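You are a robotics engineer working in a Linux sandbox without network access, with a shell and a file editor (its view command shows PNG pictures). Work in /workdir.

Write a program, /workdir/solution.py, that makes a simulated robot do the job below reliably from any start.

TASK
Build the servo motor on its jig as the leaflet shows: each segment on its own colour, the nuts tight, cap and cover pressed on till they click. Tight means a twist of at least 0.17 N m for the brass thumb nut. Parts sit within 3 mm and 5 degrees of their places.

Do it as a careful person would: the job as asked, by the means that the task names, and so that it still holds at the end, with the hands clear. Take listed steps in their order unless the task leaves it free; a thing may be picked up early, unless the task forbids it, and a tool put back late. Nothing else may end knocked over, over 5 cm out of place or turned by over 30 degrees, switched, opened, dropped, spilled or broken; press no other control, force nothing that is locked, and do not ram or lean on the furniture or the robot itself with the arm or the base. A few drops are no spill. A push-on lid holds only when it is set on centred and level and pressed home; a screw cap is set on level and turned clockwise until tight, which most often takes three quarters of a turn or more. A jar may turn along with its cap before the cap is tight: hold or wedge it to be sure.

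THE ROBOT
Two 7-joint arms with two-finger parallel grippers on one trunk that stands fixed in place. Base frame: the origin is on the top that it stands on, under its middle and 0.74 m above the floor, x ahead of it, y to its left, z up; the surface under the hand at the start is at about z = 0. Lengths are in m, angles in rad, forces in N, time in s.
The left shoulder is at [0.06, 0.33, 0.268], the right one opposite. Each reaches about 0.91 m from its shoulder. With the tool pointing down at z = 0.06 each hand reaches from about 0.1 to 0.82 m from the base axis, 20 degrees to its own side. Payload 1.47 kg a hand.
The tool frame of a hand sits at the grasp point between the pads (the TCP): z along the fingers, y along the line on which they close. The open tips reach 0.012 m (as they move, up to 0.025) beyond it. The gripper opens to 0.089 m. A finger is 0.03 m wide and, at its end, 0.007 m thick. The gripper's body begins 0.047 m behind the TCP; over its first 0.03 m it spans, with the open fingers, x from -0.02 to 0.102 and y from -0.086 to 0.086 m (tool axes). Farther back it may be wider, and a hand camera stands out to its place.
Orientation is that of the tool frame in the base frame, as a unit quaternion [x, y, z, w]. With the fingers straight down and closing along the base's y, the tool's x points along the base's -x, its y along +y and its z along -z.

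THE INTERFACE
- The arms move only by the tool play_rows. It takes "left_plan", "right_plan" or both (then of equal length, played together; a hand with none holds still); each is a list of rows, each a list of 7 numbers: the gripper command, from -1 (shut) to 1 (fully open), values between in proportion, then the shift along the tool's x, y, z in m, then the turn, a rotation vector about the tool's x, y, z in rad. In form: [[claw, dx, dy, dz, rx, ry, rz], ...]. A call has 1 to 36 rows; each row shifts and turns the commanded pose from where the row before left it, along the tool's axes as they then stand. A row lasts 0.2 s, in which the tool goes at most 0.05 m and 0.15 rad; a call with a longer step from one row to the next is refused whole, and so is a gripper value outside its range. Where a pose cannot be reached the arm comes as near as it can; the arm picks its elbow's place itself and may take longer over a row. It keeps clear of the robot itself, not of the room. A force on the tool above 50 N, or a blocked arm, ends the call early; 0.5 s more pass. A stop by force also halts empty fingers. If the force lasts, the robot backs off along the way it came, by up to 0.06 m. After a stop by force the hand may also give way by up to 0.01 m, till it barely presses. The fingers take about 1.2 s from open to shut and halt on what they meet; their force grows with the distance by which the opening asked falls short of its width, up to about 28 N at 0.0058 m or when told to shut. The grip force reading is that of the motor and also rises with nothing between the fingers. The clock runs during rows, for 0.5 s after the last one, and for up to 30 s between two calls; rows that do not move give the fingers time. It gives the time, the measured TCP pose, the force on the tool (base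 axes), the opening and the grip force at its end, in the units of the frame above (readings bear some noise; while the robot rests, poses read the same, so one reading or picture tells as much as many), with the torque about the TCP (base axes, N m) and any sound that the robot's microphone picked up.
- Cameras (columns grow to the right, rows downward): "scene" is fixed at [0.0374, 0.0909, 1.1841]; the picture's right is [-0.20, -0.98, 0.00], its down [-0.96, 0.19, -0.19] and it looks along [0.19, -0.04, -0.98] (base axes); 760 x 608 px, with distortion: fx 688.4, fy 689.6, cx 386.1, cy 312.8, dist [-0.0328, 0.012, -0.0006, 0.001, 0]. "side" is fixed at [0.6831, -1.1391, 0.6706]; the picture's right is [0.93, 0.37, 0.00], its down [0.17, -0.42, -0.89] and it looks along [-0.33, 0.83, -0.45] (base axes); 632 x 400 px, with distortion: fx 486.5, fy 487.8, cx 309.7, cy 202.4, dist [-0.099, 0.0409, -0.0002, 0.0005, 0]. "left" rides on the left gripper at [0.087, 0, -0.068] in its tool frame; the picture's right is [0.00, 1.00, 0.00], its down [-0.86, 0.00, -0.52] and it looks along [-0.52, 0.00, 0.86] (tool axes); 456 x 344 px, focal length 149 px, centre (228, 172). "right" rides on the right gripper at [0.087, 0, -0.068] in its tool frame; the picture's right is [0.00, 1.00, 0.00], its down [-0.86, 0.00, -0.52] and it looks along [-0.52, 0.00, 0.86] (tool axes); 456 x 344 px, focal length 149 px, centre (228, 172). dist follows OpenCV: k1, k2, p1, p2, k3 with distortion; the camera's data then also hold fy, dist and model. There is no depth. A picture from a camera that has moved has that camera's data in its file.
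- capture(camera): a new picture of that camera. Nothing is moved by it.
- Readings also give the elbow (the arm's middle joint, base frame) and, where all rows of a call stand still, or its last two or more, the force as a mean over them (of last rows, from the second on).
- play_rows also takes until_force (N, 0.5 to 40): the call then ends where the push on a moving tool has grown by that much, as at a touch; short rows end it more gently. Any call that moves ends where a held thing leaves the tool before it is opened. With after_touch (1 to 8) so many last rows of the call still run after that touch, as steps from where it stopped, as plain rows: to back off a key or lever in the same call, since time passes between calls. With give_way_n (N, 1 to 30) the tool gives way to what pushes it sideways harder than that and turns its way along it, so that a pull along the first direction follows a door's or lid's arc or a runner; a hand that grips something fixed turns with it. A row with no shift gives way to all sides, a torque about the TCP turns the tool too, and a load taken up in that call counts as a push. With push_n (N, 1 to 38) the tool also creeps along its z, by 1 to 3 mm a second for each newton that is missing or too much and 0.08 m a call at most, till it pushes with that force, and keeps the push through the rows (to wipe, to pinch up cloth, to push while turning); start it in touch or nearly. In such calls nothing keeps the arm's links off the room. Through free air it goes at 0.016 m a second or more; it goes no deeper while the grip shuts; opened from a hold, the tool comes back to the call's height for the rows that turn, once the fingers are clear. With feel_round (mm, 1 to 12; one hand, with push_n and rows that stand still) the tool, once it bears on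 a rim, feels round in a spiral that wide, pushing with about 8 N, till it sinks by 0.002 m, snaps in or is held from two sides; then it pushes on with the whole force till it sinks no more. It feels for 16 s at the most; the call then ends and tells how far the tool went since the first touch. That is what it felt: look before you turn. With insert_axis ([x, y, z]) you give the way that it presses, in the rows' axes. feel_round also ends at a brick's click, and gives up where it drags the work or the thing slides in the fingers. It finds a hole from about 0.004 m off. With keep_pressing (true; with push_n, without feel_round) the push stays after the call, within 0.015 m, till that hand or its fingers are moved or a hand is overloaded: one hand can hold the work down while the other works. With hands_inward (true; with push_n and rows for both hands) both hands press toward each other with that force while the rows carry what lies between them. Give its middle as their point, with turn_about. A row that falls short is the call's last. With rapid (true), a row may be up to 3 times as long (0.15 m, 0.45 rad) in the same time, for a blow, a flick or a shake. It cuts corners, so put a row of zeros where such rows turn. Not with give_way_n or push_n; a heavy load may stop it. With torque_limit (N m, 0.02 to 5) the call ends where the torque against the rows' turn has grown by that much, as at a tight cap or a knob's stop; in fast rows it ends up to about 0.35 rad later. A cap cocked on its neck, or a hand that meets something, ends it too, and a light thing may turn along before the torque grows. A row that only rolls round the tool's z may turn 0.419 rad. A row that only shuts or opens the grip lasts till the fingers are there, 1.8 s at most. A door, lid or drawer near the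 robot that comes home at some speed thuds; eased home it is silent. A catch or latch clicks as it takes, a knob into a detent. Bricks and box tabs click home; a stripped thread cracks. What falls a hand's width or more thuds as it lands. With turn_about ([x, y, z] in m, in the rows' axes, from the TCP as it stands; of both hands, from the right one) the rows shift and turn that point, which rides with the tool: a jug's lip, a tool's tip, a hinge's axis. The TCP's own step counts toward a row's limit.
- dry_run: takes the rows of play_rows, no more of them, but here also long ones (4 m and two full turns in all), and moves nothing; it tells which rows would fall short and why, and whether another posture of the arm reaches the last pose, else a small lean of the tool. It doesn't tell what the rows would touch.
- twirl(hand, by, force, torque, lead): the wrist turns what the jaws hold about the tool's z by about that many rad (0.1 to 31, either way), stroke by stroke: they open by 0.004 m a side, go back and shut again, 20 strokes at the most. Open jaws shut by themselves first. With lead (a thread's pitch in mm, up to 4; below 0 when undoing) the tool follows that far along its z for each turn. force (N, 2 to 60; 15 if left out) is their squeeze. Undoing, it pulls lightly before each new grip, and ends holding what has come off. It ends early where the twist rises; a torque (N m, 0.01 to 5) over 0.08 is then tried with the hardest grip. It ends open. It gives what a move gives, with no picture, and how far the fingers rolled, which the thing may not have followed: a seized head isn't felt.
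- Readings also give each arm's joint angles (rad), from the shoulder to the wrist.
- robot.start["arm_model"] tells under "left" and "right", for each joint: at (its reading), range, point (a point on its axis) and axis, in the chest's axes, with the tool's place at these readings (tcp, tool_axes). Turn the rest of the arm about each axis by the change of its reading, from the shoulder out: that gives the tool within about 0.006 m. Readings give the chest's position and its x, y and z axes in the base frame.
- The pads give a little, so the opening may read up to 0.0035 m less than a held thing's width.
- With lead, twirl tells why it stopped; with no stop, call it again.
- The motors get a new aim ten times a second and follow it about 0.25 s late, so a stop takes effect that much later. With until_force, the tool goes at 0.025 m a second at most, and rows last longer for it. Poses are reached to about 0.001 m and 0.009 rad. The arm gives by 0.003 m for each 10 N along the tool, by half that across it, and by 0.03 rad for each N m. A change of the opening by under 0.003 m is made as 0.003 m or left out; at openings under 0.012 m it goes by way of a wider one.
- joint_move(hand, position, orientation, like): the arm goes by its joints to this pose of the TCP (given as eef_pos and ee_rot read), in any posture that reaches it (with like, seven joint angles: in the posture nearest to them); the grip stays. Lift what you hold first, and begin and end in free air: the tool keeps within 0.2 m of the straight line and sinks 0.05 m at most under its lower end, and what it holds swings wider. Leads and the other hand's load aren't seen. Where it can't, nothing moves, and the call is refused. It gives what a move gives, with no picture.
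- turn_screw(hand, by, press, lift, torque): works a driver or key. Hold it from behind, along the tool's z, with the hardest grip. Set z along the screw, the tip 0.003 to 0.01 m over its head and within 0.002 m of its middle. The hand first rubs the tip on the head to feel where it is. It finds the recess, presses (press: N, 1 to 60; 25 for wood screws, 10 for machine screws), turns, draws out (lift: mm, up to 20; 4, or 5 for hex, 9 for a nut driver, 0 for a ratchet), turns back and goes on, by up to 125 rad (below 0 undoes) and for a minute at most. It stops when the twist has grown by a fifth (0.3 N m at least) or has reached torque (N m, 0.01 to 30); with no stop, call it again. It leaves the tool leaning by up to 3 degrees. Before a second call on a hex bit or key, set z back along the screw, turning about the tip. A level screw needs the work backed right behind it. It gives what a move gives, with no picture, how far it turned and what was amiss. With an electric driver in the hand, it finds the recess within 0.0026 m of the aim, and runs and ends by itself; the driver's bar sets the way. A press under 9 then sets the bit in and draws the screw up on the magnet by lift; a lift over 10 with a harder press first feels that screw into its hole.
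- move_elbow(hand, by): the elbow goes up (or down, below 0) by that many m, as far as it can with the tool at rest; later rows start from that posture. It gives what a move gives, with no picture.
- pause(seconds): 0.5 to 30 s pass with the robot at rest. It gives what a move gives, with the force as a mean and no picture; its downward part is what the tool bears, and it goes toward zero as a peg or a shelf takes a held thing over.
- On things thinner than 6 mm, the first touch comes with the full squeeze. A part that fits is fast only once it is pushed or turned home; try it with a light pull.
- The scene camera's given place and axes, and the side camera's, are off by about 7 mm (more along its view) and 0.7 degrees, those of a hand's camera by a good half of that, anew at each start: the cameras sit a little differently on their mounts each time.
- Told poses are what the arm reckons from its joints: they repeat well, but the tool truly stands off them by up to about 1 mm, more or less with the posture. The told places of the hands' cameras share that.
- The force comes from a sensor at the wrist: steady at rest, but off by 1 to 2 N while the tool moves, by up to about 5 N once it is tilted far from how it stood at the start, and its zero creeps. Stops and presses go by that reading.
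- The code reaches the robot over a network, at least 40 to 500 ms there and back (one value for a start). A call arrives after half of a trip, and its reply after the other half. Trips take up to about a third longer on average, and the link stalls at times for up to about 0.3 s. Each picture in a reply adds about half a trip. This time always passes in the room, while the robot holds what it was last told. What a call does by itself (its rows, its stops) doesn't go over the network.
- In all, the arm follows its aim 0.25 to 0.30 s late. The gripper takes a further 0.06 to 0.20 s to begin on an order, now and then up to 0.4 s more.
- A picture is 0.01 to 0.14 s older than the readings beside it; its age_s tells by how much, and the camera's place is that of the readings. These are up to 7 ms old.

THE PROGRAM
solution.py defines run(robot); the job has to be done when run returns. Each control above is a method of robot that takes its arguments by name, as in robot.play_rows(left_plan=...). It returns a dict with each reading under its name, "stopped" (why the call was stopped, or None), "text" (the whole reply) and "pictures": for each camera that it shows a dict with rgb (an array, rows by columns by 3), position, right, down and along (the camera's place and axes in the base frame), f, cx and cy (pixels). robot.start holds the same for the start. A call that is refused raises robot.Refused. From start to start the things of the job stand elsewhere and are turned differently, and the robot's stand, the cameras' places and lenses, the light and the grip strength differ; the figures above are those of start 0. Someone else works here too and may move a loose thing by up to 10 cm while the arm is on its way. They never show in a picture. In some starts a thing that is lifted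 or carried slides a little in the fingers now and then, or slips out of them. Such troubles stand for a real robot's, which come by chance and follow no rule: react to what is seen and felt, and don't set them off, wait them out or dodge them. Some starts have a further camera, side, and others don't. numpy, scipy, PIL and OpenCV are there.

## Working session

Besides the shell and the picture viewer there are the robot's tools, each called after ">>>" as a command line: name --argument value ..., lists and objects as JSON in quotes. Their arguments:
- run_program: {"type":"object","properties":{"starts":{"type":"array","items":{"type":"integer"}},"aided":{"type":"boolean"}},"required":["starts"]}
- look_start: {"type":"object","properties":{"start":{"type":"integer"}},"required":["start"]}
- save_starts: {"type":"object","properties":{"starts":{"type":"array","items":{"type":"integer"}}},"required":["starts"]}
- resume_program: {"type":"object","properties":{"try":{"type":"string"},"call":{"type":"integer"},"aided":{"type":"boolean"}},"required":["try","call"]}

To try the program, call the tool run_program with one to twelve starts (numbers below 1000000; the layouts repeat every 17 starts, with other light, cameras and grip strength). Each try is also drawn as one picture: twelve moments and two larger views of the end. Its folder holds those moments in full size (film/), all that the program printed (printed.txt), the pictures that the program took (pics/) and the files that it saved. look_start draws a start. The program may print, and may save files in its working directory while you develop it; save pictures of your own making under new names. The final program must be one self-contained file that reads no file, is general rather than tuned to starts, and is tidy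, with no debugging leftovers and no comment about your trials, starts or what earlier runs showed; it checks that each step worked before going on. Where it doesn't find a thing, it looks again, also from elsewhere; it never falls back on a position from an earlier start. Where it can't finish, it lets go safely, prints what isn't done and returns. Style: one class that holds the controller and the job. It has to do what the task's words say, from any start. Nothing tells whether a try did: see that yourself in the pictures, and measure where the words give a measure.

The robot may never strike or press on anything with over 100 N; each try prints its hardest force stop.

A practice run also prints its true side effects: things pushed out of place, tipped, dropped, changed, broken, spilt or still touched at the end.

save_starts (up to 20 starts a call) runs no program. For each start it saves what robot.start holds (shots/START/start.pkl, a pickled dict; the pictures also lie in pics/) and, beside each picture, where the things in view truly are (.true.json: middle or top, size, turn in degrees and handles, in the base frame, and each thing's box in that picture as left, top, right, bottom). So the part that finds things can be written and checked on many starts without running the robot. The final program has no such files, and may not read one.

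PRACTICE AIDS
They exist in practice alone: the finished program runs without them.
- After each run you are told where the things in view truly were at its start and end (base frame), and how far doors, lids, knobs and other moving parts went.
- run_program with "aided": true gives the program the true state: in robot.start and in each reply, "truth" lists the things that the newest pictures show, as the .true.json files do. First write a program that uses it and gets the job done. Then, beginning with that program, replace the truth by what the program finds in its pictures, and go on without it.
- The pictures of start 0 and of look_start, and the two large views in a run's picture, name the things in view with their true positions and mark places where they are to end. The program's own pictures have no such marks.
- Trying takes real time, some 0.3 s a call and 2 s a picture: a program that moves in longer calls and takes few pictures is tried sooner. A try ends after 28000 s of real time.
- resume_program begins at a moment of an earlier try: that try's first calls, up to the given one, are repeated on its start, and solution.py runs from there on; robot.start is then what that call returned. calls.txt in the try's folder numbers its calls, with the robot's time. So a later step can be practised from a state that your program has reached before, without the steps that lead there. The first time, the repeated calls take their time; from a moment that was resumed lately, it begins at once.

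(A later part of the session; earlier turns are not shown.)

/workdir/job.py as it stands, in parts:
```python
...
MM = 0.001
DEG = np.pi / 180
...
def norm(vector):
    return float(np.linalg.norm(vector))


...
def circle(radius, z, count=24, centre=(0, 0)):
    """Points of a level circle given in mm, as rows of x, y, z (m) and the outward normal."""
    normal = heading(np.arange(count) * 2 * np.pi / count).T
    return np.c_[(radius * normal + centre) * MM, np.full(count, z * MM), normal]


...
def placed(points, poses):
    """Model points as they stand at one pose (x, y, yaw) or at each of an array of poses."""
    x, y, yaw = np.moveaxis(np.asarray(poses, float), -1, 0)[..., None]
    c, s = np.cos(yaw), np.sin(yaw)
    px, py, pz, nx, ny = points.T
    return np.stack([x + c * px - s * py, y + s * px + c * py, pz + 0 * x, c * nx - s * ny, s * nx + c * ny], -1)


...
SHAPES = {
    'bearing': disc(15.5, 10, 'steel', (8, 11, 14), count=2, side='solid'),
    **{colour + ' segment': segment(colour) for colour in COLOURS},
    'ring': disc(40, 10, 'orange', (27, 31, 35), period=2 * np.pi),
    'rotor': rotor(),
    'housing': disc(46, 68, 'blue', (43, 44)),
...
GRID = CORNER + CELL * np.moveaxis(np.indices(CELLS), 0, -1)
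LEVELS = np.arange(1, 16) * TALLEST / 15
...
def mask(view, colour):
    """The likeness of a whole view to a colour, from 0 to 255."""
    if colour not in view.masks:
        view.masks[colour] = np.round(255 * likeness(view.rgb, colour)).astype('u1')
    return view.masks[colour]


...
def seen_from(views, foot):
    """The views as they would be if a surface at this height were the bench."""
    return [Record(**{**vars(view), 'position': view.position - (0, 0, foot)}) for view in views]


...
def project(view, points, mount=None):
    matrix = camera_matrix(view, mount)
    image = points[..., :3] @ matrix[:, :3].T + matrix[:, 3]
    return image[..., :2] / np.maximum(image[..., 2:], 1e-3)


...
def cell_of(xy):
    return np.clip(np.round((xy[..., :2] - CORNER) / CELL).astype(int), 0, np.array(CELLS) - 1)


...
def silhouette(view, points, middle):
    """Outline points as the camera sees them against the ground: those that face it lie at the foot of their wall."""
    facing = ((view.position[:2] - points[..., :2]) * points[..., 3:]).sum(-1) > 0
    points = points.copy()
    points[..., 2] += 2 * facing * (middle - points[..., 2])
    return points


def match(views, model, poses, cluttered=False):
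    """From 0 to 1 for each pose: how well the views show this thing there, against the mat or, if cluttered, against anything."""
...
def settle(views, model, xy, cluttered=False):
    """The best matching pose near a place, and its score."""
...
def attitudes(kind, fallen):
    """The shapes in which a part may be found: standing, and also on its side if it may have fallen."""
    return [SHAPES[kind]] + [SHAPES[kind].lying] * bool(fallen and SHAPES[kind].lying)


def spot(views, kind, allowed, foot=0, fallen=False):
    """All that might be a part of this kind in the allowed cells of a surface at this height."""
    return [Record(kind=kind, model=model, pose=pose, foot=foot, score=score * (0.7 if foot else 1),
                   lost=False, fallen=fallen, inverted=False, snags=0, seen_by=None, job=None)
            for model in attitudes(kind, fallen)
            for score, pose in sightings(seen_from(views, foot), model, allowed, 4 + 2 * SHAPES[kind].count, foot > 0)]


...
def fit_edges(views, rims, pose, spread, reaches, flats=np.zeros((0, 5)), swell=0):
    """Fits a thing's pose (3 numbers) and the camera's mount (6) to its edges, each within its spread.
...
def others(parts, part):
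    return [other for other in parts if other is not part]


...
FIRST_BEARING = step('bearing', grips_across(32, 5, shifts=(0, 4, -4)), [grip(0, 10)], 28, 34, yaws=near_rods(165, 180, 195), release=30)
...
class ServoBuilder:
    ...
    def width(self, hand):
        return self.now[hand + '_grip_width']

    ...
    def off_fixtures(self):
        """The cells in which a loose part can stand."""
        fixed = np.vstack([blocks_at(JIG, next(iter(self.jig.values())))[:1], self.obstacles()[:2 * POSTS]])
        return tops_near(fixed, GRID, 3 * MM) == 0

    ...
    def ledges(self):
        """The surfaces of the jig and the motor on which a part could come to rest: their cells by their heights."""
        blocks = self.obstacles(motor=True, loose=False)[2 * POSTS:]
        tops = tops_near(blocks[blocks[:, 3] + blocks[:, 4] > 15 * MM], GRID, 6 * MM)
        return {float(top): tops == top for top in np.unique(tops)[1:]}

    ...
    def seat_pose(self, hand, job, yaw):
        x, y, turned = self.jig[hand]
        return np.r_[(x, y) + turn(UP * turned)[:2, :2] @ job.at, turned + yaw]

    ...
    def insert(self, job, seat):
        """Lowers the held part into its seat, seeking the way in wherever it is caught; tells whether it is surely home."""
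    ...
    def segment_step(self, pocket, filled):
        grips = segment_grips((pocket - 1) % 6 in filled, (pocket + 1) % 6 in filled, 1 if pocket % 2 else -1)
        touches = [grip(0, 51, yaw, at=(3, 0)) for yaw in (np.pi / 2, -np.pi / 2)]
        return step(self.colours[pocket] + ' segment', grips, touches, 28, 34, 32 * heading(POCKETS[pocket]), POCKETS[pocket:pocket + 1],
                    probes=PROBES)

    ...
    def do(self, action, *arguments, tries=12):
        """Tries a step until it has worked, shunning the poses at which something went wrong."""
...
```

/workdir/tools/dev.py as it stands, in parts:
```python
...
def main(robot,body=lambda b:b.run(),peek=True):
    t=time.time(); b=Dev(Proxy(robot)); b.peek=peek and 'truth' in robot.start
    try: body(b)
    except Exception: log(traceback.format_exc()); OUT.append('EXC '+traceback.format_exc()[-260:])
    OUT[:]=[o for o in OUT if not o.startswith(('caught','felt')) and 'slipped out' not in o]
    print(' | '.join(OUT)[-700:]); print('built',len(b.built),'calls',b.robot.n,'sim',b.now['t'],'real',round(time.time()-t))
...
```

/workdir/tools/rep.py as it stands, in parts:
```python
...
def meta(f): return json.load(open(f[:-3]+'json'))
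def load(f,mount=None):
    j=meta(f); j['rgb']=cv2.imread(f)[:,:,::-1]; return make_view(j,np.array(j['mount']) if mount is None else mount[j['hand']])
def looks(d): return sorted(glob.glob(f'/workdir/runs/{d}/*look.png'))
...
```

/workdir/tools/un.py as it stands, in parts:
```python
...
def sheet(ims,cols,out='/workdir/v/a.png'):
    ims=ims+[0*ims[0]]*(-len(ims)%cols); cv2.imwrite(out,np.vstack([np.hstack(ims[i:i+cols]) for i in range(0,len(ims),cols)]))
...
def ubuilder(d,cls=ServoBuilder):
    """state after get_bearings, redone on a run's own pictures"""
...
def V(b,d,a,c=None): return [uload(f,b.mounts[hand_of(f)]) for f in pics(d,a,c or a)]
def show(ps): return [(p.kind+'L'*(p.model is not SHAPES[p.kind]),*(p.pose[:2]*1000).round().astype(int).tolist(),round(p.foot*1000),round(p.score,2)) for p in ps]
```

View /workdir/v/a.png

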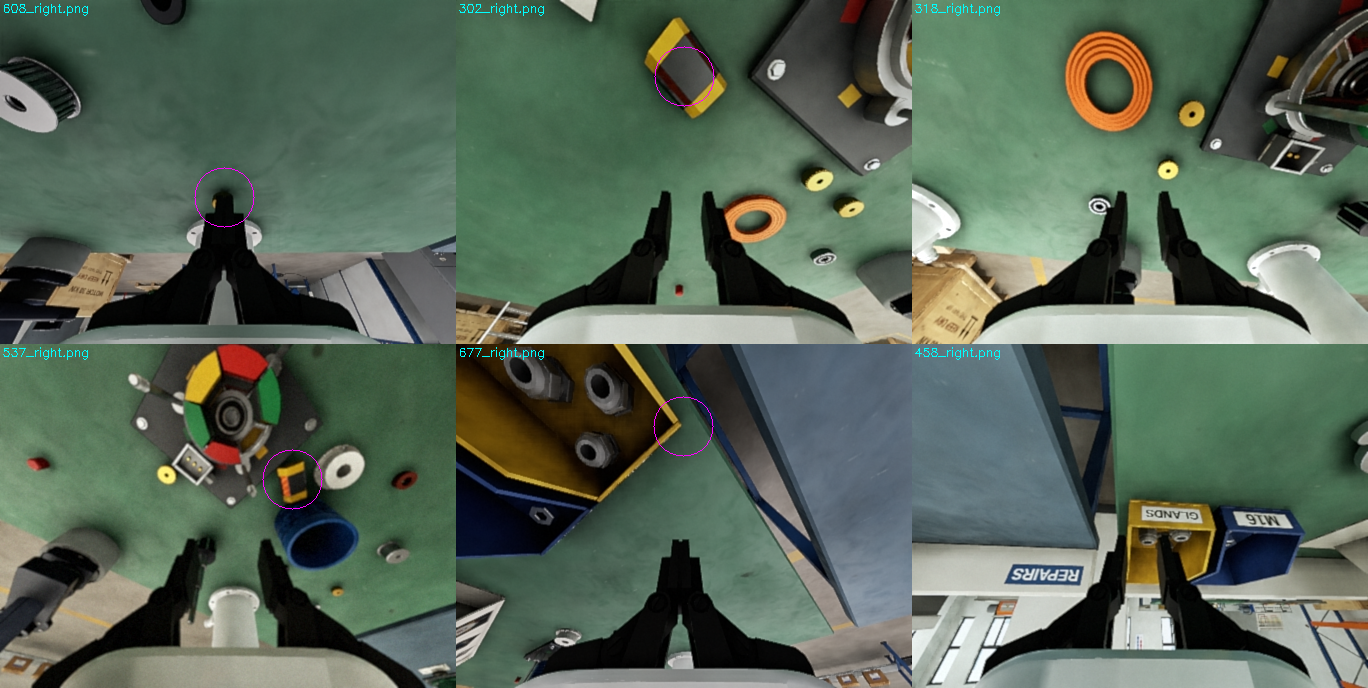

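```bash
cd /workdir && cat >> tools/un.py <<'E'
def fits(view,kind,xy,foot=0):
    views=seen_from([view],foot); out=[]
    for model in attitudes(kind,True):
        pose,score=settle(views,model,np.array(xy),cluttered=True)
        n,ag=fit_edges(views,model.rims,pose,(3*MM,3*MM,10*DEG*bool(model.period)),(4,3,2,1.5),swell=0.5)
        out.append(('L' if model is not SHAPES[kind] else 'S',round(score,2),round(float(match(views,model,n[None,:3])[0]),2),round(ag,2),(n[:3]*[1000,1000,1/DEG]).round().tolist()))
    return out
E
python3 - <<'E'
import sys; sys.path.insert(0,'tools')
from un import *
d='052_start5113'; b=ubuilder(d); k='yellow segment'
def near(views,kind,place,r=.25):
    reg=np.linalg.norm(GRID-place,axis=2)<r
    om=cv2.dilate((b.room[...,0]>0).astype('u1'),np.ones((9,9)))>0
    s=spot(views,kind,reg&b.off_fixtures()&om,0,True)
    for foot,c in b.ledges().items(): s+=spot(views,kind,c&reg,foot,True)
    return sorted(s,key=lambda t:-t.score)[:6]
s=near(V(b,d,288,298),k,(.44,-.1)); print(show(s))
print(fits(V(b,d,302)[0],k,(.45,-.042)))
print(show(near(V(b,d,305,314),k,(.45,-.04))))
print(show(near(V(b,d,393,448),k,(.45,-.04),2)))
ims=[]
def rm(b):
    h=((b.room<1e-6)*LEVELS).max(2); im=cv2.applyColorMap(np.uint8(np.clip(h*850,0,255)),cv2.COLORMAP_JET); im[h==0]=(60,90,60)
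    for p in b.loose: cv2.circle(im,tuple(cell_of(p.pose)[::-1].tolist()),3,(255,255,255),1)
    return im[::-1,::-1][30:380].copy()
ims.append(rm(b))
d='052_start5106'; b=ubuilder(d); ims.append(rm(b))
for n in (447,464,489,496,524,537): print(n,fits(V(b,d,n)[0],k,(.346,-.169) if n>500 else (.353,-.155)))
for a,c in ((432,444),(476,486),(512,524),(547,558)): print(a,show(near(V(b,d,a,c),k,(.35,-.16))))
print(show(near(V(b,d,564,614),k,(.45,-.04),2)))
d='052_start5111'; b=ubuilder(d); ims.append(rm(b))
print(show(near(V(b,d,613,672),'nut',(.45,-.04),2)))
print(fits(V(b,d,677)[0],'nut',(.585,-.724)))
sheet(ims,2)
E
```

```text
[('yellow segmentL', 448, -40, 0, 0.49), ('yellow segment', 310, 19, 0, 0.37), ('yellow segment', 342, -179, 30, 0.35), ('yellow segment', 474, -43, 0, 0.34), ('yellow segment', 435, -33, 0, 0.34), ('yellow segment', 322, -195, 12, 0.3)]
[('S', 0.2, 0.05, 0.22, [453.0, -44.0, 55.0]), ('L', 0.66, 0.61, 0.24, [448.0, -40.0, 167.0])]
[('yellow segmentL', 448, -40, 0, 0.54), ('yellow segment', 340, -179, 30, 0.44), ('yellow segment', 306, 16, 0, 0.41), ('yellow segment', 328, -194, 12, 0.41), ('yellow segment', 325, -194, 12, 0.39), ('yellow segment', 473, -46, 0, 0.38)]
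[('yellow segmentL', 447, -43, 0, 0.49), ('yellow segment', 584, -815, 0, 0.44), ('yellow segment', 340, -181, 30, 0.4), ('yellow segment', 221, -33, 0, 0.39), ('yellow segment', 584, -792, 0, 0.36), ('yellow segment', 584, -731, 0, 0.31)]
447 [('S', 0.2, 0.0, 0.27, [355.0, -150.0, 328.0]), ('L', 0.5, 0.08, 0.46, [345.0, -159.0, 65.0])]
464 [('S', 0.2, 0.01, 0.41, [355.0, -148.0, 297.0]), ('L', 0.6, 0.14, 0.52, [345.0, -156.0, 64.0])]
489 [('S', 0.45, 0.12, 0.25, [355.0, -148.0, 225.0]), ('L', 0.62, 0.13, 0.5, [346.0, -157.0, 59.0])]
496 [('S', 0.32, 0.0, 0.24, [351.0, -147.0, 207.0]), ('L', 0.58, 0.08, 0.41, [347.0, -155.0, 60.0])]
524 [('S', 0.48, 0.06, 0.67, [340.0, -173.0, 258.0]), ('L', 0.59, 0.11, 0.74, [341.0, -173.0, 66.0])]
537 [('S', 0.46, 0.06, 0.67, [342.0, -169.0, 262.0]), ('L', 0.61, 0.09, 0.78, [341.0, -174.0, 60.0])]
432 [('yellow segment', 340, -23, 30, 0.43), ('yellow segment', 348, -7, 12, 0.38), ('yellow segment', 351, -141, 12, 0.31), ('yellow segment', 337, -7, 12, 0.31), ('yellow segmentL', 342, -163, 0, 0.26), ('yellow segment', 332, -174, 0, 0.23)]
476 [('yellow segment', 340, -23, 30, 0.38), ('yellow segmentL', 342, -162, 0, 0.31), ('yellow segment', 336, -7, 12, 0.31), ('yellow segment', 351, -140, 12, 0.3), ('yellow segment', 347, -7, 12, 0.29), ('yellow segment', 336, -174, 0, 0.22)]
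512 [('yellow segment', 339, -21, 30, 0.39), ('yellow segment', 347, -7, 12, 0.25), ('yellow segmentL', 348, -166, 0, 0.24), ('yellow segmentL', 340, -28, 30, 0.21), ('yellow segment', 344, -146, 12, 0.2), ('yellow segment', 235, -53, 0, 0.2)]
547 [('yellow segment', 338, -20, 30, 0.43), ('yellow segment', 354, -139, 12, 0.23), ('yellow segmentL', 348, -165, 0, 0.2), ('yellow segmentL', 334, -58, 30, 0.2), ('yellow segmentL', 350, -125, 12, 0.19), ('yellow segmentL', 330, -25, 30, 0.19)]
[('yellow segment', 338, -21, 30, 0.4), ('yellow segment', 232, -28, 0, 0.33), ('yellow segment', 583, -635, 0, 0.33), ('yellow segment', 583, -696, 0, 0.33), ('yellow segmentL', 348, -165, 0, 0.23), ('yellow segment', 119, -153, 0, 0.22)]
[('nut', 171, -332, 0, 0.71), ('nutL', 181, -326, 0, 0.48), ('nutL', 580, -732, 0, 0.36), ('nutL', 581, -628, 0, 0.34), ('nut', 585, -726, 0, 0.27), ('nutL', 578, -657, 0, 0.25)]
[('S', 0.4, 0.1, 0.29, [591.0, -720.0, 0.0]), ('L', 0.54, 0.39, 0.52, [586.0, -726.0, 56.0])]
```

View /workdir/v/a.png

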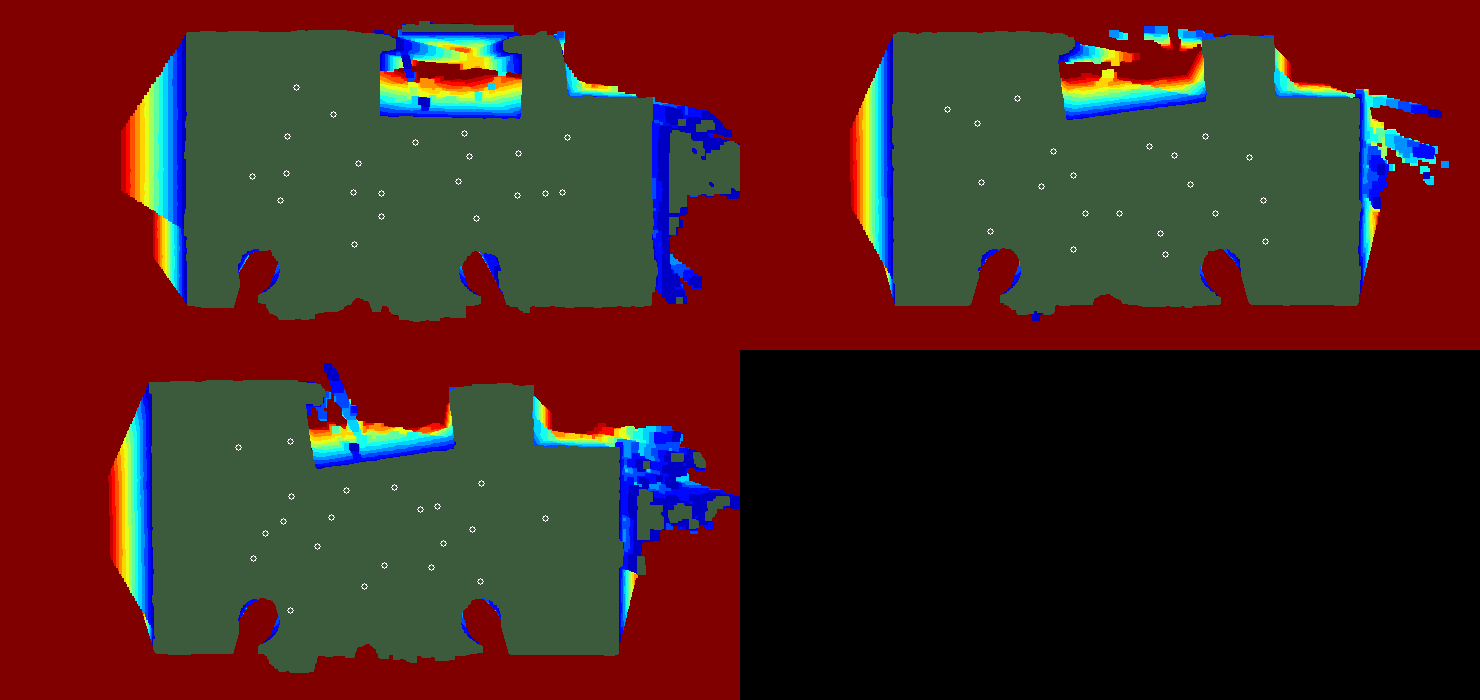

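```bash
cd /workdir && cat >> tools/un.py <<'E'
def overlay(view,model,pose,foot=0,size=250,r=.045,mk=None):
    v=seen_from([view],foot)[0]; c=np.r_[pose[:2],model.top/2]; px=project(v,c[None])[0]; h=r*v.f/((c-v.position)@v.axes[2]); s=size/2/h
    M=np.array([[s,0,size/2-s*px[0]],[0,s,size/2-s*px[1]]])
    src=np.clip(v.raw[:,:,::-1],0,255).astype('u1') if mk is None else np.dstack([mask(v,m) for m in mk])
    im=cv2.warpAffine(src,M,(size,size),flags=cv2.INTER_CUBIC)
    for pts,col in [(silhouette(v,placed(model.outline,pose),model.middle),(255,0,255))]+[(placed(p,pose),(255,255,0)) for _,p in model.marks]:
        for q in project(v,pts): cv2.circle(im,tuple((M@np.r_[q,1]).round().astype(int).tolist()),1,col,-1)
    return im
E
python3 - <<'E'
import sys; sys.path.insert(0,'tools')
from un import *
k='yellow segment'; L=SHAPES[k].lying; ims=[];ms=[]
d='052_start5106'; b=ubuilder(d)
for n,xy in ((464,(.345,-.156)),(496,(.345,-.156)),(524,(.346,-.169)),(515,(.346,-.169))):
    v=V(b,d,n)[0]; p,s=settle([v],L,np.array(xy),True); print(n,p*[1000,1000,1/DEG],s,settle([v],L,np.array(xy))); ims.append(overlay(v,L,p)); ms.append(overlay(v,L,p,mk=('solid','mat','yellow'))[:])
d='052_start5113'; b=ubuilder(d); v=V(b,d,302)[0]; p,s=settle([v],L,np.array((.45,-.042)),True); print(p,s);ims.append(overlay(v,L,p)); ms.append(overlay(v,L,p,mk=('solid','mat','yellow')))
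sheet(ims+ms,5)
E
```

```text
464 [ 344.  -157.5   64. ] 0.6376829041504961 (array([ 0.3, -0.2,  1. ]), 0.24764678921752856)
496 [ 347. -156.   60.] 0.5825030063880806 (array([ 0.3, -0.2,  1. ]), 0.19821241515610105)
524 [ 344. -172.   68.] 0.5851481831280827 (array([ 0.3, -0.2,  1. ]), 0.17415789816470018)
515 [ 345. -170.   62.] 0.6750539513338486 (array([ 0.3, -0.2,  1. ]), 0.29223468785980594)
[ 0.5 -0.   2.9] 0.6572770954199177
```

View /workdir/v/a.png

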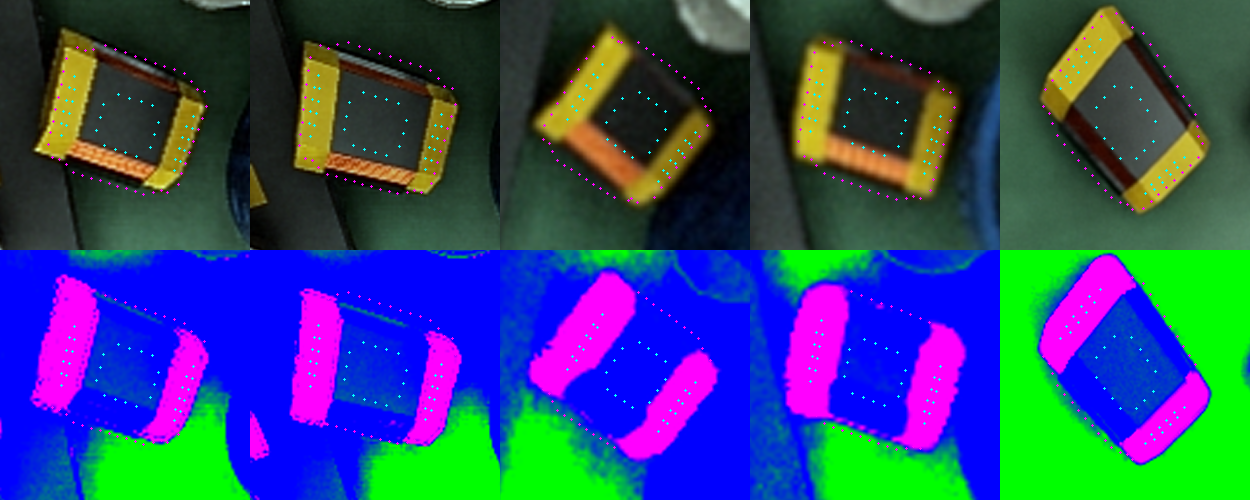

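```bash
cd /workdir && du -sh runs; df -h /workdir | tail -1; nproc; free -g | head -2; ls runs | tr '\n' ' ' | cut -c1-2500; echo; grep -c '^## stock' runs/*/log.txt | grep -v ':0' | tr '\n' ' '; ls runs/*/cases.json; head -c 600 $(ls runs/*/cases.json | head -1)
```

```text
3.1G	runs
/dev/vda        252G  4.6G   77G   6% /
2
               total        used        free      shared  buff/cache   available
Mem:               3           0           3           0           0           3
002_start0 003_start0 004_start0 005_start0 006_start0 007_start0 008_start0 008_start108 008_start126 008_start18 008_start36 008_start54 008_start72 008_start90 009_start144 009_start162 009_start180 009_start198 009_start216 009_start234 009_start252 009_start270 009_start288 010_start0 011_start0 012_start0 013_start0 014_start0 015_start0 016_start0 017_start0 018_start0 019_start0 020_start0 021_start0 022_start0 023_start0 024_start0 025_start0 026_start0 027_start0 028_start0 029_start0 030_start1 031_start1 032_start1 033_start1 034_start1 035_start2 035_start3 036_start1 037_start1 038_start0 039_start2 039_start4 039_start5 039_start6 040_start1 040_start6 040_start7 041_start7 042_start0 042_start1004 042_start1005 042_start1006 042_start11 042_start2 042_start4 042_start5 042_start7 042_start8 043_start0 044_start0 045_start1 045_start10 045_start3 045_start9 046_start1 046_start10 046_start3 046_start9 047_start2006 047_start2007 047_start2008 047_start2009 047_start2011 047_start2012 047_start2015 047_start2016 047_start2017 047_start2018 048_start2019 048_start2020 048_start2021 048_start2023 048_start2025 048_start2026 048_start3001 048_start3010 049_start3012 049_start3016 049_start4009 049_start4014 050_start3012 050_start3016 050_start4009 050_start4014 051_start2040 051_start2041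 051_start2042 051_start2045 051_start2047 051_start2048 051_start2050 051_start2056 052_start5103 052_start5104 052_start5106 052_start5109 052_start5111 052_start5112 052_start5113 052_start5114 

runs/046_start1/log.txt:4 runs/046_start10/log.txt:3 runs/046_start3/log.txt:2 runs/046_start9/log.txt:5 runs/047_start2009/log.txt:6 runs/047_start2012/log.txt:3 runs/047_start2015/log.txt:3 runs/047_start2018/log.txt:1 runs/048_start2019/log.txt:7 runs/048_start2020/log.txt:11 runs/048_start2021/log.txt:15 runs/048_start2023/log.txt:16 runs/048_start2026/log.txt:1 runs/048_start3001/log.txt:2 runs/048_start3010/log.txt:16 runs/050_start3012/log.txt:15 runs/050_start3016/log.txt:8 runs/051_start2040/log.txt:4 runs/051_start2045/log.txt:2 runs/051_start2047/log.txt:5 runs/051_start2048/log.txt:1 runs/051_start2050/log.txt:2 runs/051_start2056/log.txt:2 runs/042_start1004/cases.json
runs/042_start1005/cases.json
runs/042_start1006/cases.json
[{"kind": "cap", "far": [88, 96], "near": [96, 119], "drop": [0.2896491424074752, 0.08614242664718132, 0.1705875303869357], "truth": null, "known": [{"kind": "seal", "pose": [0.24750000000000005, -0.3710000000000001, 0.0], "foot": 0}, {"kind": "pulley", "pose": [0.36350000000000005, -0.28850000000000003, 0.0], "foot": 0}, {"kind": "nut", "pose": [0.4335, 0.05749999999999994, 0.0], "foot": 0}, {"kind": "cover", "pose": [0.4275, 0.591, 0.3035085397679982], "foot": 0}, {"kind": "nut", "pose": [0.284, 0.01150000000000001, 0.0], "foot": 0}, {"kind": "bearing", "pose": [0.414, 0.5114999999999998, 0.
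```

```bash
cd /workdir && python3 - <<'E'
import sys; sys.path.insert(0,'tools')
from rep import *
f=looks('051_start2047')[40]; j=meta(f); print({k:(v if k!='truth' else v[:2]) for k,v in j.items()})
E
grep -h '^## \(stock\|fallen\|SLIP\|->\)' runs/051_start2047/log.txt runs/051_start2050/log.txt | cut -c1-220; grep -h '^## \(SLIP\|->\)' runs/04[5-9]*/log.txt runs/05*/log.txt | paste - - | cut -c1-140
```

```text
{'position': [0.1793, 0.0051, 0.2666], 'right': [-0.2081, 0.9781, -0.0006], 'down': [0.8368, 0.1783, 0.5176], 'along': [0.5064, 0.1072, -0.8556], 'f': 149.2, 'cx': 228.0, 'cy': 172.0, 'age_s': 0.07, 'tcp': [0.2638, 0.023, 0.2003], 'axes': [[-0.9779711523189132, -0.20873062411405616, 0.001987910705848154], [-0.20873062411405616, 0.97797315021912, 0.00020977952172266951], [-0.001987910705848154, -0.00020977952172266951, -0.9999980020997934]], 'mount': [0.0009697884702348222, 0.0008159466468865835, 0.0056697807412127614, 0.0025627179539363114, 0.006192293650249957, 0.006568581036634895], 'hand': 'right', 'truth': [{'name': 'motor bearing', 'centre': [0.363, -0.122, 0.005], 'size': [0.032, 0.032, 0.01], 'yaw': -96.0, 'tilt': 0, 'foot_top_z': [0.0, 0.01]}, {'name': 'motor bearing', 'centre': [0.34, -0.25, 0.033], 'size': [0.032, 0.032, 0.01], 'yaw': -84.0, 'tilt': 0, 'foot_top_z': [0.028, 0.038]}], 'width': 0.0, 'jig': [0.3399575781607769, -0.25050560741660144, 0.0019697341411813165]}
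## fallen bearing call 85 upright [181.1 -56.9   0. ] foot 0 LOST true (array([ 131., -106.,    5.]), 0, -28.0)
## stock 5 [('bearing', '', [364.0, -124.0], 0, 0.88, ''), ('bearing', '', [130.0, -105.0], 0, 0.76, '')] 1
## fallen bearing call 106 upright [ 130.5 -106.8    0. ] foot 0  true (array([ 131., -106.,    5.]), 0, -28.0)
## SLIP red segment after 8s foot 14 d_jig 295
## -> [47.5 48.5 26. ] tilt 0
## stock 5 [('red segment', '', [197.0, -250.0], 0, 0.77, ''), ('red segment', '', [263.0, 66.0], 0, 0.83, '')] 2
## fallen red segment call 187 upright [262.8  65.5 511.9] foot 0  true (array([263.,  65.,  26.]), 0, -32.0)
## fallen red segment call 194 upright [263.4  64.5 327.7] foot 0  true (array([263.,  65.,  26.]), 0, -32.0)
## fallen red segment call 201 upright [264.2  65.3 327.5] foot 0  true (array([263.,  65.,  26.]), 0, -32.0)
## SLIP yellow segment after 12s foot 130 d_jig 56
## -> [85.7 22.7  9. ] tilt 90
## stock 5 [('yellow segment', '', [265.0, 297.0], 0, 0.63, ''), ('yellow segment', 'L', [460.0, -276.0], 0, 0.41, '')] 3
## fallen yellow segment call 255 lying [ 455.6 -273.4    6.6] foot 0  true (array([ 455., -275.,    9.]), 90, -173.0)
## fallen yellow segment call 261 lying [ 455.1 -275.4    6.9] foot 0  true (array([ 455., -275.,    9.]), 90, -173.0)
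## fallen yellow segment call 272 lying [ 453.9 -275.2    6.7] foot 0  true (array([ 455., -275.,    9.]), 90, -173.0)
## stock 5 [('yellow segment', '', [265.0, 297.0], 0, 0.63, ''), ('yellow segment', 'L', [468.0, -219.0], 0, 0.43, '')] 2
## fallen yellow segment call 299 lying [ 471.6 -217.8    6.3] foot 0  true (array([ 472., -218.,    9.]), 90, -173.0)
## fallen yellow segment call 317 lying [288.3  66.   44.3] foot 0  true (array([289.,  66.,   9.]), 90, -135.0)
## fallen yellow segment call 338 upright [288.8  66.2 223.9] foot 0  true (array([288.,  66.,  26.]), 0, -136.0)
## fallen rotor call 554 upright [267.8   4.8   0. ] foot 0  true (array([268.,   5.,  70.]), 0, -109.0)
## SLIP housing after 5s foot 24 d_jig 246
## -> [-29.9  31.6  34. ] tilt 0
## stock 5 [('housing', '', [215.0, -446.0], 0, 0.87, '')] 1
## fallen housing call 604 upright [ 214.8 -446.4    0. ] foot 0  true (array([ 215., -446.,   34.]), 0, -51.0)
## SLIP red segment after 9s foot 14 d_jig 383
## -> [ 20.5 -23.1   9. ] tilt 90
## stock 5 [('red segment', 'L', [330.0, 212.0], 0, 0.44, '')] 2
## fallen red segment call 305 lying [332.3 211.  131.1] foot 0  true (array([331., 210.,   9.]), 90, 132.0)
## fallen red segment call 323 lying [350.  295.8  89.4] foot 0  true (array([350., 296.,   9.]), 90, 90.0)
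## fallen red segment call 344 upright [349.2 299.  448.9] foot 0  true (array([350., 296.,  26.]), 180, -91.0)
## fallen red segment call 362 upright [353.4 297.  314.1] foot 0  true (array([352., 297.,  26.]), 180, -45.0)
## stock 5 [('housing', '', [167.0, -600.0], 0, 0.86, '')] 1
## fallen housing call 443 upright [ 166.5 -600.2    0. ] foot 0  true (array([ 166., -599.,   34.]), 0, -34.0)
## SLIP seal after 1s foot 7 d_jig 237	## -> [15.9 27.9  5. ] tilt 0
## SLIP cover after 10s foot 11 d_jig 453	## SLIP nut after 18s foot 68 d_jig 151
## -> [115.5 -95.6   7. ] tilt 0	## SLIP nut after 14s foot 27 d_jig 239
## -> [-118.    77.8    7. ] tilt 0	## SLIP nut after 9s foot 37 d_jig 185
## -> [-120.8   16.6    7. ] tilt 0	## SLIP nut after 6s foot 25 d_jig 146
## -> [-0.7  0.7  7. ] tilt 0	## SLIP nut after 6s foot 24 d_jig 145
## -> [-0.6 -0.5  7. ] tilt 0	## SLIP nut after 75s foot 24 d_jig 237
## -> [ -10.6 -188.9  113. ] tilt 0	## SLIP nut after 12s foot 11 d_jig 148
## -> [-31.6 -20.7   7. ] tilt 0	## SLIP nut after 10s foot 15 d_jig 168
## -> [ 40.7 201.1 113. ] tilt 0	## SLIP red segment after 6s foot 24 d_jig 415
## -> [ 4.7  3.4 26. ] tilt 0	## SLIP red segment after 5s foot 23 d_jig 415
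## -> [ 0.3  0.3 26. ] tilt 0	## SLIP rotor after 9s foot 96 d_jig 98
## -> [ -8.8 -26.   70. ] tilt 0	## SLIP green segment after 6s foot 24 d_jig 198
## -> [-7.1 11.4 26. ] tilt 0	## SLIP yellow segment after 14s foot 53 d_jig 32
## -> [  8.2 -34.6  28. ] tilt 117	## SLIP nut after 9s foot 38 d_jig 133
## -> [13.1  5.5 12. ] tilt 90	## SLIP cap after 8s foot 11 d_jig 254
## SLIP red segment after 5s foot 24 d_jig 439	## -> [ 3.  -5.6 26. ] tilt 0
## SLIP bearing after 8s foot 131 d_jig 111	## -> [-1.2 13.5  5. ] tilt 0
## SLIP nut after 13s foot 96 d_jig 119	## -> [-280.2 -277.2    7. ] tilt 0
## SLIP bearing after 16s foot 38 d_jig 0	## -> [ 0.4 -0.1 33. ] tilt 0
## SLIP green segment after 5s foot 80 d_jig 103	## -> [-2.6 -8.1 26. ] tilt 0
## SLIP yellow segment after 63s foot 125 d_jig 99	## -> [100.7  33.9  26. ] tilt 147
## SLIP seal after 8s foot 11 d_jig 501	## -> [-57.3 -33.7   5. ] tilt 0
## SLIP seal after 8s foot 27 d_jig 548	## -> [ 9.4 41.1  5. ] tilt 0
## SLIP yellow segment after 11s foot 23 d_jig 163	## -> [-0.6 15.2 26. ] tilt 0
## SLIP green segment after 5s foot 73 d_jig 103	## -> [ -5.5 -10.6  26. ] tilt 0
## SLIP ring after 11s foot 131 d_jig 48	## -> [ 2.1 96.5  5. ] tilt 0
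## SLIP cover after 9s foot 14 d_jig 238	## SLIP seal after 3s foot 7 d_jig 449
## -> [-1.3  4.8  5. ] tilt 0	## SLIP seal after 4s foot 7 d_jig 228
## -> [ 0.  -0.3  5. ] tilt 0	## SLIP red segment after 8s foot 14 d_jig 295
## -> [47.5 48.5 26. ] tilt 0	## SLIP yellow segment after 12s foot 130 d_jig 56
## -> [85.7 22.7  9. ] tilt 90	## SLIP housing after 5s foot 24 d_jig 246
## -> [-29.9  31.6  34. ] tilt 0	## SLIP red segment after 9s foot 14 d_jig 383
## -> [ 20.5 -23.1   9. ] tilt 90	## SLIP housing after 12s foot 97 d_jig 139
## -> [-54.1 -37.5  34. ] tilt 0	
```

```bash
cd /workdir && sed -n 216,226p runs/052_start5106/calls.txt | tr '\n' ';' && cat > solution.py <<'E'
import sys; sys.path.insert(0,'/workdir/tools')
import dev,un
from job import *
def body(b):
    o=un.ubuilder('052_start5106')
    b.jig,b.mounts,b.colours,b.room,b.loose=o.jig,o.mounts,o.colours,o.room,o.loose
    b.opening['left']=b.width('left'); b.active='left'
    def build(job,p):
        b.loose=others(b.loose,p); p.pose=b.seat_pose('left',job,job.yaws[0]); p.foot=job.foot; p.job=job; b.built.append(p)
    P=b.pose('left')[0]
    build(FIRST_BEARING,min((p for p in b.loose if p.kind=='bearing'),key=lambda p:-p.pose[0]))
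    last=min(range(6),key=lambda k:norm(b.seat_pose('left',b.segment_step(k,[]),0)[:2]-(.34,-.082)))
    keep=min((p for p in b.loose if p.kind=='yellow segment'),key=lambda p:norm(p.pose[:2]-np.array(un.json.load(open('/workdir/runs/052_start5106/pics/265_left.json'))['position'][:2])))
    for k in range(6):
        if k!=last:
            j=b.segment_step(k,[]); build(j,next(p for p in b.loose if p.kind==j.kind and p is not keep))
    b.do(b.fit,b.segment_step(last,range(6)),tries=1)
def run(robot): dev.main(robot,body)
E
```

```text
216 367.1 s play_rows;217 375.6 s play_rows;218 376.5 s play_rows;219 377.7 s play_rows;220 381.5 s play_rows;221 384.6 s play_rows;222 385.8 s play_rows;223 387.0 s play_rows;224 388.8 s play_rows;225 391.4 s joint_move;226 392.8 s play_rows;
```

>>> resume_program --try "052_start5106" --call 224 --aided true

```text
start 5106: the program ran to its end; ended at 452 s after 32 calls; force stops 0; side effects: none; picture: runs/053_start5106/film.png
truly, at the start (base frame, m): motor bearing middle [0.175, 0.358, 0.005], turned 65.0 degrees; motor bearing middle [0.54, 0.484, 0.005], turned -171.0 degrees; yellow stator segment middle [0.34, 0.107, 0.026], turned 165.0 degrees; green stator segment middle [0.427, -0.118, 0.026], turned 59.0 degrees; red stator segment middle [0.229, 0.071, 0.026], turned -9.0 degrees; yellow stator segment middle [0.497, 0.397, 0.026], turned 88.0 degrees; green stator segment middle [0.306, 0.203, 0.026], turned 176.0 degrees; red stator segment middle [0.415, 0.168, 0.026], turned -73.0 degrees; orange bus ring middle [0.572, 0.276, 0.005], turned 96.0 degrees; blue stator housing middle [0.316, -0.242, 0.034], turned 76.0 degrees; servo rotor middle [0.166, -0.152, 0.07], turned -112.0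 degrees; front shield middle [0.14, -0.477, 0.014], turned 134.0 degrees; brown lip seal middle [0.458, -0.286, 0.005], turned 68.0 degrees; black shaft spacer middle [0.226, -0.317, 0.005], turned 2.0 degrees; toothed pulley middle [0.396, -0.42, 0.011], turned 67.0 degrees; brass thumb nut middle [0.231, -0.031, 0.007], turned 134.0 degrees
truly, at the end (base frame, m): motor bearing middle [0.34, -0.05, 0.033], turned 158.0 degrees; yellow stator segment middle [0.341, -0.082, 0.053], turned -89.0 degrees; green stator segment middle [0.367, -0.066, 0.054], turned -30.0 degrees; red stator segment middle [0.368, -0.034, 0.054], turned 30.0 degrees; yellow stator segment middle [0.34, -0.019, 0.054], turned 90.0 degrees; green stator segment middle [0.313, -0.034, 0.054], turned 150.0 degrees; red stator segment middle [0.312, -0.066, 0.054], turned -152.0 degrees; orange bus ring middle [0.572, 0.276, 0.005], turned 96.0 degrees; blue stator housing middle [0.316, -0.242, 0.034], turned 76.0 degrees; servo rotor middle [0.166, -0.152, 0.07], turned -112.0 degrees; front shield middle [0.14, -0.477, 0.014], turned 134.0 degrees; brown lip seal middle [0.458, -0.286, 0.005], turned 68.0 degrees; black shaft spacer middle [0.226, -0.317, 0.005], turned 2.0 degrees; toothed pulley middle [0.396, -0.42, 0.011], turned 67.0 degrees; brass thumb nut middle [0.231, -0.031, 0.007], turned 134.0 degrees; brass thumb nut middle [0.267, -0.463, 0.007], turned 27.0 degrees
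[over yellow segment [-0.2  0.2  1.1] tilt 3]
built 7 calls 32 sim 451.8 real 76
```

```bash
cd /workdir && cut -c1-170 runs/053_start5106/log.txt
```

```text
## ==== STEP yellow segment call 0
1 t=402 joint l [267.6  60.8 165.4] y=-148 w=24.0 F=[0.0, -0.6, 0.4]  [0.9, -0.4, 0.0, 2.6, 0.0, 0.9, 1.5] [376] 
2 t=403 play_ l [267.9  60.6 105.7] y=-148 w=24.0 F=[0.0, -0.2, 0.4]   [377] 
3 capture left
## inspect yellow segment left shift [-0.6  1.7] err [0.4 1.7] -0.0 0
## take yellow segment left cost 0.7 gripcost 0.3 seat [340.5 -81.3 270.1]
4 t=404 play_ l [268.   60.7 106. ] y=-148 w=24.0 F=[0.0, -0.4, 0.4]   [380] 
5 t=406 play_ l [268.9  61.4 131.6] y=-148 w=24.0 F=[-0.3, -0.4, -0.1]   [381] 
6 t=407 joint l [342.2 105.5 131.1] y=-105 w=24.0 F=[-0.2, -0.5, 0.0]  [0.9, -0.0, 0.0, 2.4, -0.4, 1.1, 2.4] [383] 
7 t=409 play_ l [341.9 105.4 105.5] y=-105 w=24.0 F=[-0.2, -0.6, 0.1]   [385] 
8 t=411 play_ l [341.4 105.9  73.6] y=-105 w=24.0 F=[-0.2, -0.4, 0.4] {'until_force': 6}  [386] 
9 t=412 play_ l [341.5 105.8  73.8] y=-105 w=14.0 F=[-0.1, -0.5, 0.4]   [388] 
10 capture left
## grasp yellow segment inhand err [-1.2  0.3 -1.1] tilt 0
11 t=414 play_ l [341.8 105.1  80.2] y=-105 w=14.0 F=[0.2, -0.4, -1.0]   [390] 
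12 t=415 play_ l [341.8 105.6  97.6] y=-105 w=14.0 F=[0.2, -0.7, -0.8]   [392] 
13 t=423 play_ l [ 437.5 -100.6  167.7] y=65 w=13.6 F=[0.3, -0.7, -0.8]   [401] 
14 t=426 play_ l [342.8 -79.4 205. ] y=0 w=13.6 F=[-0.1, -0.2, -0.8]   [405] 
15 t=427 play_ l [343.5 -79.8 204.5] y=0 w=13.6 F=[-0.2, -0.3, -0.7]   [406] 
16 t=428 play_ l [342.9 -79.3 163.9] y=0 w=13.6 F=[0.3, -0.6, -0.7]   [407] 
17 t=432 play_ l [342.9 -79.2 111.4] y=0 w=13.6 F=[0.1, 0.0, -1.0] {'until_force': 6}  [412] 
18 capture left
## over yellow segment inhand err [-0.2  0.2  1.1] tilt 3
19 t=434 play_ l [342.9 -79.  106.8] y=0 w=13.6 F=[-0.1, -0.3, -1.0] {'until_force': 2.5}  [415] row 7: TOUCH
## caught yellow segment 33.0
20 t=434 play_ l [343.7 -79.2 108.3] y=0 w=13.6 F=[0.1, -0.5, -0.6]   [416] 
21 t=436 play_ l [343.5 -80.6 108.5] y=0 w=13.6 F=[-0.4, 0.8, 0.3] {'until_force': 3.5}  [418] row 5: TOUCH
22 t=437 play_ l [343.8 -79.6 108. ] y=0 w=13.6 F=[0.1, -0.6, -0.7]   [419] 
## hemmed True
23 t=438 play_ l [344.  -78.6 108.1] y=0 w=19.6 F=[0.0, -0.4, 0.0]   [420] 
24 t=439 play_ l [343.7 -78.9 115.5] y=0 w=19.6 F=[-0.2, -0.5, -0.2]   [421] 
25 t=441 play_ l [343.8 -79.  164.7] y=0 w=19.6 F=[-0.2, -0.1, 0.0]   [422] 
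26 t=442 play_ l [343.9 -79.  164.7] y=0 w=0.0 F=[-0.2, -0.1, -0.1]   [423] 
27 t=443 play_ l [344.4 -79.  215.1] y=0 w=0.0 F=[-0.3, -0.5, 0.0]   [425] 
28 t=445 joint l [341.3 -83.8 214.9] y=-0 w=0.0 F=[0.2, -0.3, 0.5]  [0.9, 0.1, 0.0, 1.9, -0.0, 1.1, -2.2] [426] 
29 t=447 play_ l [340.6 -84.5 162.9] y=-0 w=0.0 F=[-0.2, -0.2, 0.1]   [428] 
30 t=450 play_ l [340.8 -84.3 108.8] y=-0 w=0.0 F=[0.1, -0.2, 0.0] {'until_force': 6}  [431] 
31 t=452 play_ l [341.6 -84.4 103.7] y=-0 w=0.0 F=[-0.1, -0.4, 0.5] {'until_force': 4}  [432] row 5: TOUCH
## felt yellow segment 0.4
32 capture left
## done yellow segment [ 0.5 -0.7] dz 0 tilt 0
```

```bash
cd /workdir && for f in runs/04[78]*/log.txt runs/051*/log.txt; do python3 - "$f" <<'E'
import sys,re
f=sys.argv[1]; steps=[]; cur=None
for l in open(f):
    if l.startswith('## ==== STEP'):
        k=re.search(r'STEP (.*) call',l)[1]; cur=[k]; steps.append(cur)
    elif cur is not None:
        if l.startswith('## take'): cur.append('T'+re.search(r'gripcost (\S+)',l)[1])
        elif l.startswith('## over'): cur.append('ov'+re.sub(r'\s+',',',re.search(r'\[\s*(.*?)\s*\]',l)[1])+'t'+l.split()[-1])
        elif l.startswith('## caught'): cur.append('c'+l.split()[-1])
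        elif l.startswith('## hemmed'): cur.append('H'+l.split()[-1][0])
        elif l.startswith('## felt'): cur.append('f'+l.split()[-1])
        elif l.startswith('## SLIP'): cur.append('SLIP')
seg=[s for s in steps if 'segment' in s[0]]
last=[s for s in seg if 'T0.3' in s]
print(f.split('/')[1][4:],'| last:',' / '.join(' '.join(s[1:])[:150] for s in last[:2]),'| others caught:',sum(any(x[0]=='c' and float(x[1:])>30 for x in s[1:]) for s in seg if s not in last),'of',len(seg)-len(last))
E
done
```

```text
start2006 | last:  | others caught: 0 of 0
start2007 | last: T0.3 ov-0.6,-0.,0.8t0 | others caught: 0 of 5
start2008 | last:  | others caught: 0 of 0
start2009 | last: T0.0 T0.3 ov-1.3,1.,-0.8t1 | others caught: 1 of 7
start2011 | last: T1.0 T0.3 ov-1.9,0.2,0.7t0 | others caught: 4 of 5
start2012 | last: T0.3 ov0.3,-0.7,-0.7t1 | others caught: 3 of 5
start2015 | last: T0.0 T0.3 ov-0.5,0.3,-0.5t1 | others caught: 2 of 8
start2016 | last:  | others caught: 0 of 0
start2017 | last: T1.8 T0.3 ov-0.,0.7,-0.3t1 | others caught: 2 of 5
start2018 | last: T0.3 ov-0.2,0.5,0.3t2 | others caught: 3 of 7
start2019 | last: T1.0 T4.8 T0.3 ov1.4,-0.2,-0.2t1 | others caught: 4 of 12
start2020 | last: T0.3 ov0.1,0.,-0.7t1 c33.1 c33.2 | others caught: 4 of 12
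start2021 | last: T0.3 ov-0.1,0.3,0.1t0 c33.5 | others caught: 3 of 6
start2023 | last: T0.3 / T0.3 | others caught: 1 of 12
start2025 | last: T0.3 ov-0.5,0.,0.5t0 | others caught: 0 of 5
start2026 | last: T0.0 T0.3 ov-0.9,0.3,0.7t0 | others caught: 2 of 7
start3001 | last:  | others caught: 0 of 0
start3010 | last:  | others caught: 0 of 0
start2040 | last: T0.3 ov-0.4,-0.3,-0.5t1 c33.7 HF c33.7 c33.9 c33.7 | others caught: 2 of 7
start2041 | last: T0.3 ov0.2,-0.2,-0.1t1 c32.5 HF c33.9 | others caught: 3 of 5
start2042 | last: T0.3 ov-0.2,-1.3,-0.6t1 | others caught: 1 of 5
start2045 | last: T0.3 ov0.2,-0.7,0.5t0 | others caught: 0 of 5
start2047 | last: T0.3 ov-0.5,0.4,-0.2t0 | others caught: 0 of 8
start2048 | last: T0.3 ov-0.1,0.1,-0.7t0 | others caught: 2 of 5
start2050 | last: T0.0 T4.8 T0.0 T0.3 ov0.1,2.3,0.2t180 | others caught: 1 of 6
start2056 | last: T0.0 T0.3 ov-0.2,-0.3,0.8t1 | others caught: 2 of 6
```

```bash
cd /workdir && python3 - <<'E'
import sys,re,glob
import numpy as np
n=0
for f in sorted(glob.glob('runs/04[2-8]*/log.txt')+glob.glob('runs/051*/log.txt')):
    L=[l for l in open(f) if l.startswith('##')]
    g=None
    for i,l in enumerate(L):
        m=re.match(r'## (grasp|over) (.*) inhand err \[(.*)\] tilt (\d+)',l)
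        if l.startswith('## take'): g=None
        if not m: continue
        e=np.array(m[3].split(),float); t=int(m[4])
        if m[1]=='grasp': g=e; continue
        n+=1
        if g is not None and np.linalg.norm(e-g)>2.6 or 3<t<170:
            after=[]
            for x in L[i+1:]:
                if x.startswith(('## ====','## take','## stock')): break
                after.append(re.sub(r'^## |\s+',' ',x.replace(m[2],'')).strip()[:28])
            if len(after)>6: after=after[:2]+[f'..{len(after)-5}..']+after[-3:]
            print(f.split('/')[1][:3],f.split('start')[1][:-8],m[2],g,e,'t',t,'|',';'.join(after))
print(n)
E
```

```text
042 0 green segment [-0.4  0.2 -0.5] [-13.8   1.   11. ] t 3 | caught 45.5;caught 45.4;..6..;caught 45.5;the does not go into its pla;over inhand err [-13.6 1.3 1
042 0 green segment [-0.4  0.2 -0.5] [-13.6   1.3  10.7] t 2 | 
042 0 housing [0.2 0.9 0. ] [0.3 2.1 5.2] t 2 | felt -0.2;done [-0.9 -0.1] dz 0 tilt 0
042 5 housing [ 0.1  1.3 -0.1] [ 2.1 -0.4  4.4] t 4 | caught 88.6;caught 87.9;..2..;felt 26.8;pressed 27.0;the is not in its place
042 8 green segment [-0.8  0.2 -0.4] [0.6 0.2 5.7] t 1 | inspect right shift [-0.8 0.
046 10 housing [ 0.9  1.1 -0.1] [ 1.1  1.8 12.1] t 2 | 
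047 2009 housing [-0.4  0.5 -0. ] [-0.6  1.3  3.4] t 1 | caught 87.2;caught 72.4;caught 72.2;felt 0.3;done [-0.6 0. ] dz 0 tilt 0
047 2012 pulley [-0.1 -0.8 -0. ] [-0.2 -0.9  3.3] t 0 | caught 139.3;caught 139.2;caught 139.0;felt 0.2;done [-0.6 0.8] dz 0 tilt 0
047 2015 yellow segment [ 0.1  0.6 -0.5] [-2.8 -0.3 12. ] t 7 | caught 45.5;the does not go into its pla
047 2018 green segment [-0.5 -1.1 -0.5] [-1.8  0.7  4.8] t 0 | caught 37.8;the does not go into its pla
048 2019 green segment [-0.6  0.3 -0.5] [ 1.  -2.6 11.9] t 1 | caught 45.4;the does not go into its pla
048 2019 yellow segment [-0.4  0.6 -0.5] [-0.9  0.3  4.4] t 1 | caught 36.6;caught 37.6;the does not go into its pla
048 2023 bearing [ 1.2 -0.2  0. ] [0.5 0.  9.6] t 0 | SLIP after 16s foot 38 d_jig;-> [ 0.4 -0.1 33. ] tilt 0;the slipped out of the finge
048 2023 yellow segment [ 0.5  0.  -0.5] [0.9 0.5 2.9] t 0 | caught 31.1;caught 31.3;..11..;SLIP after 63s foot 125 d_ji;-> [100.7 33.9 26. ] tilt 14;the slipped out of the finge
048 2026 yellow segment [ 0.8  0.2 -0.5] [-1.3  0.9  1. ] t 0 | caught 33.4;caught 33.2;done [-1.6 -1.4] dz 0 tilt 0
051 2040 bearing [ 0.2 -0.5 -0. ] [1.  0.4 6.1] t 0 | felt 0.2;done [ 0.2 -0.3] dz 0 tilt 0
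051 2047 rotor [ 0.1 -0.4 -0.5] [ 1.  -0.6 18.8] t 3 | caught 56.9;caught 56.9;..16..;caught 48.2;caught 48.4;the does not go into its pla
051 2056 red segment [ 0.4  0.6 -0.5] [-0.1  0.6 10.9] t 4 | caught 44.4;hemmed False;the does not go into its pla
430
```

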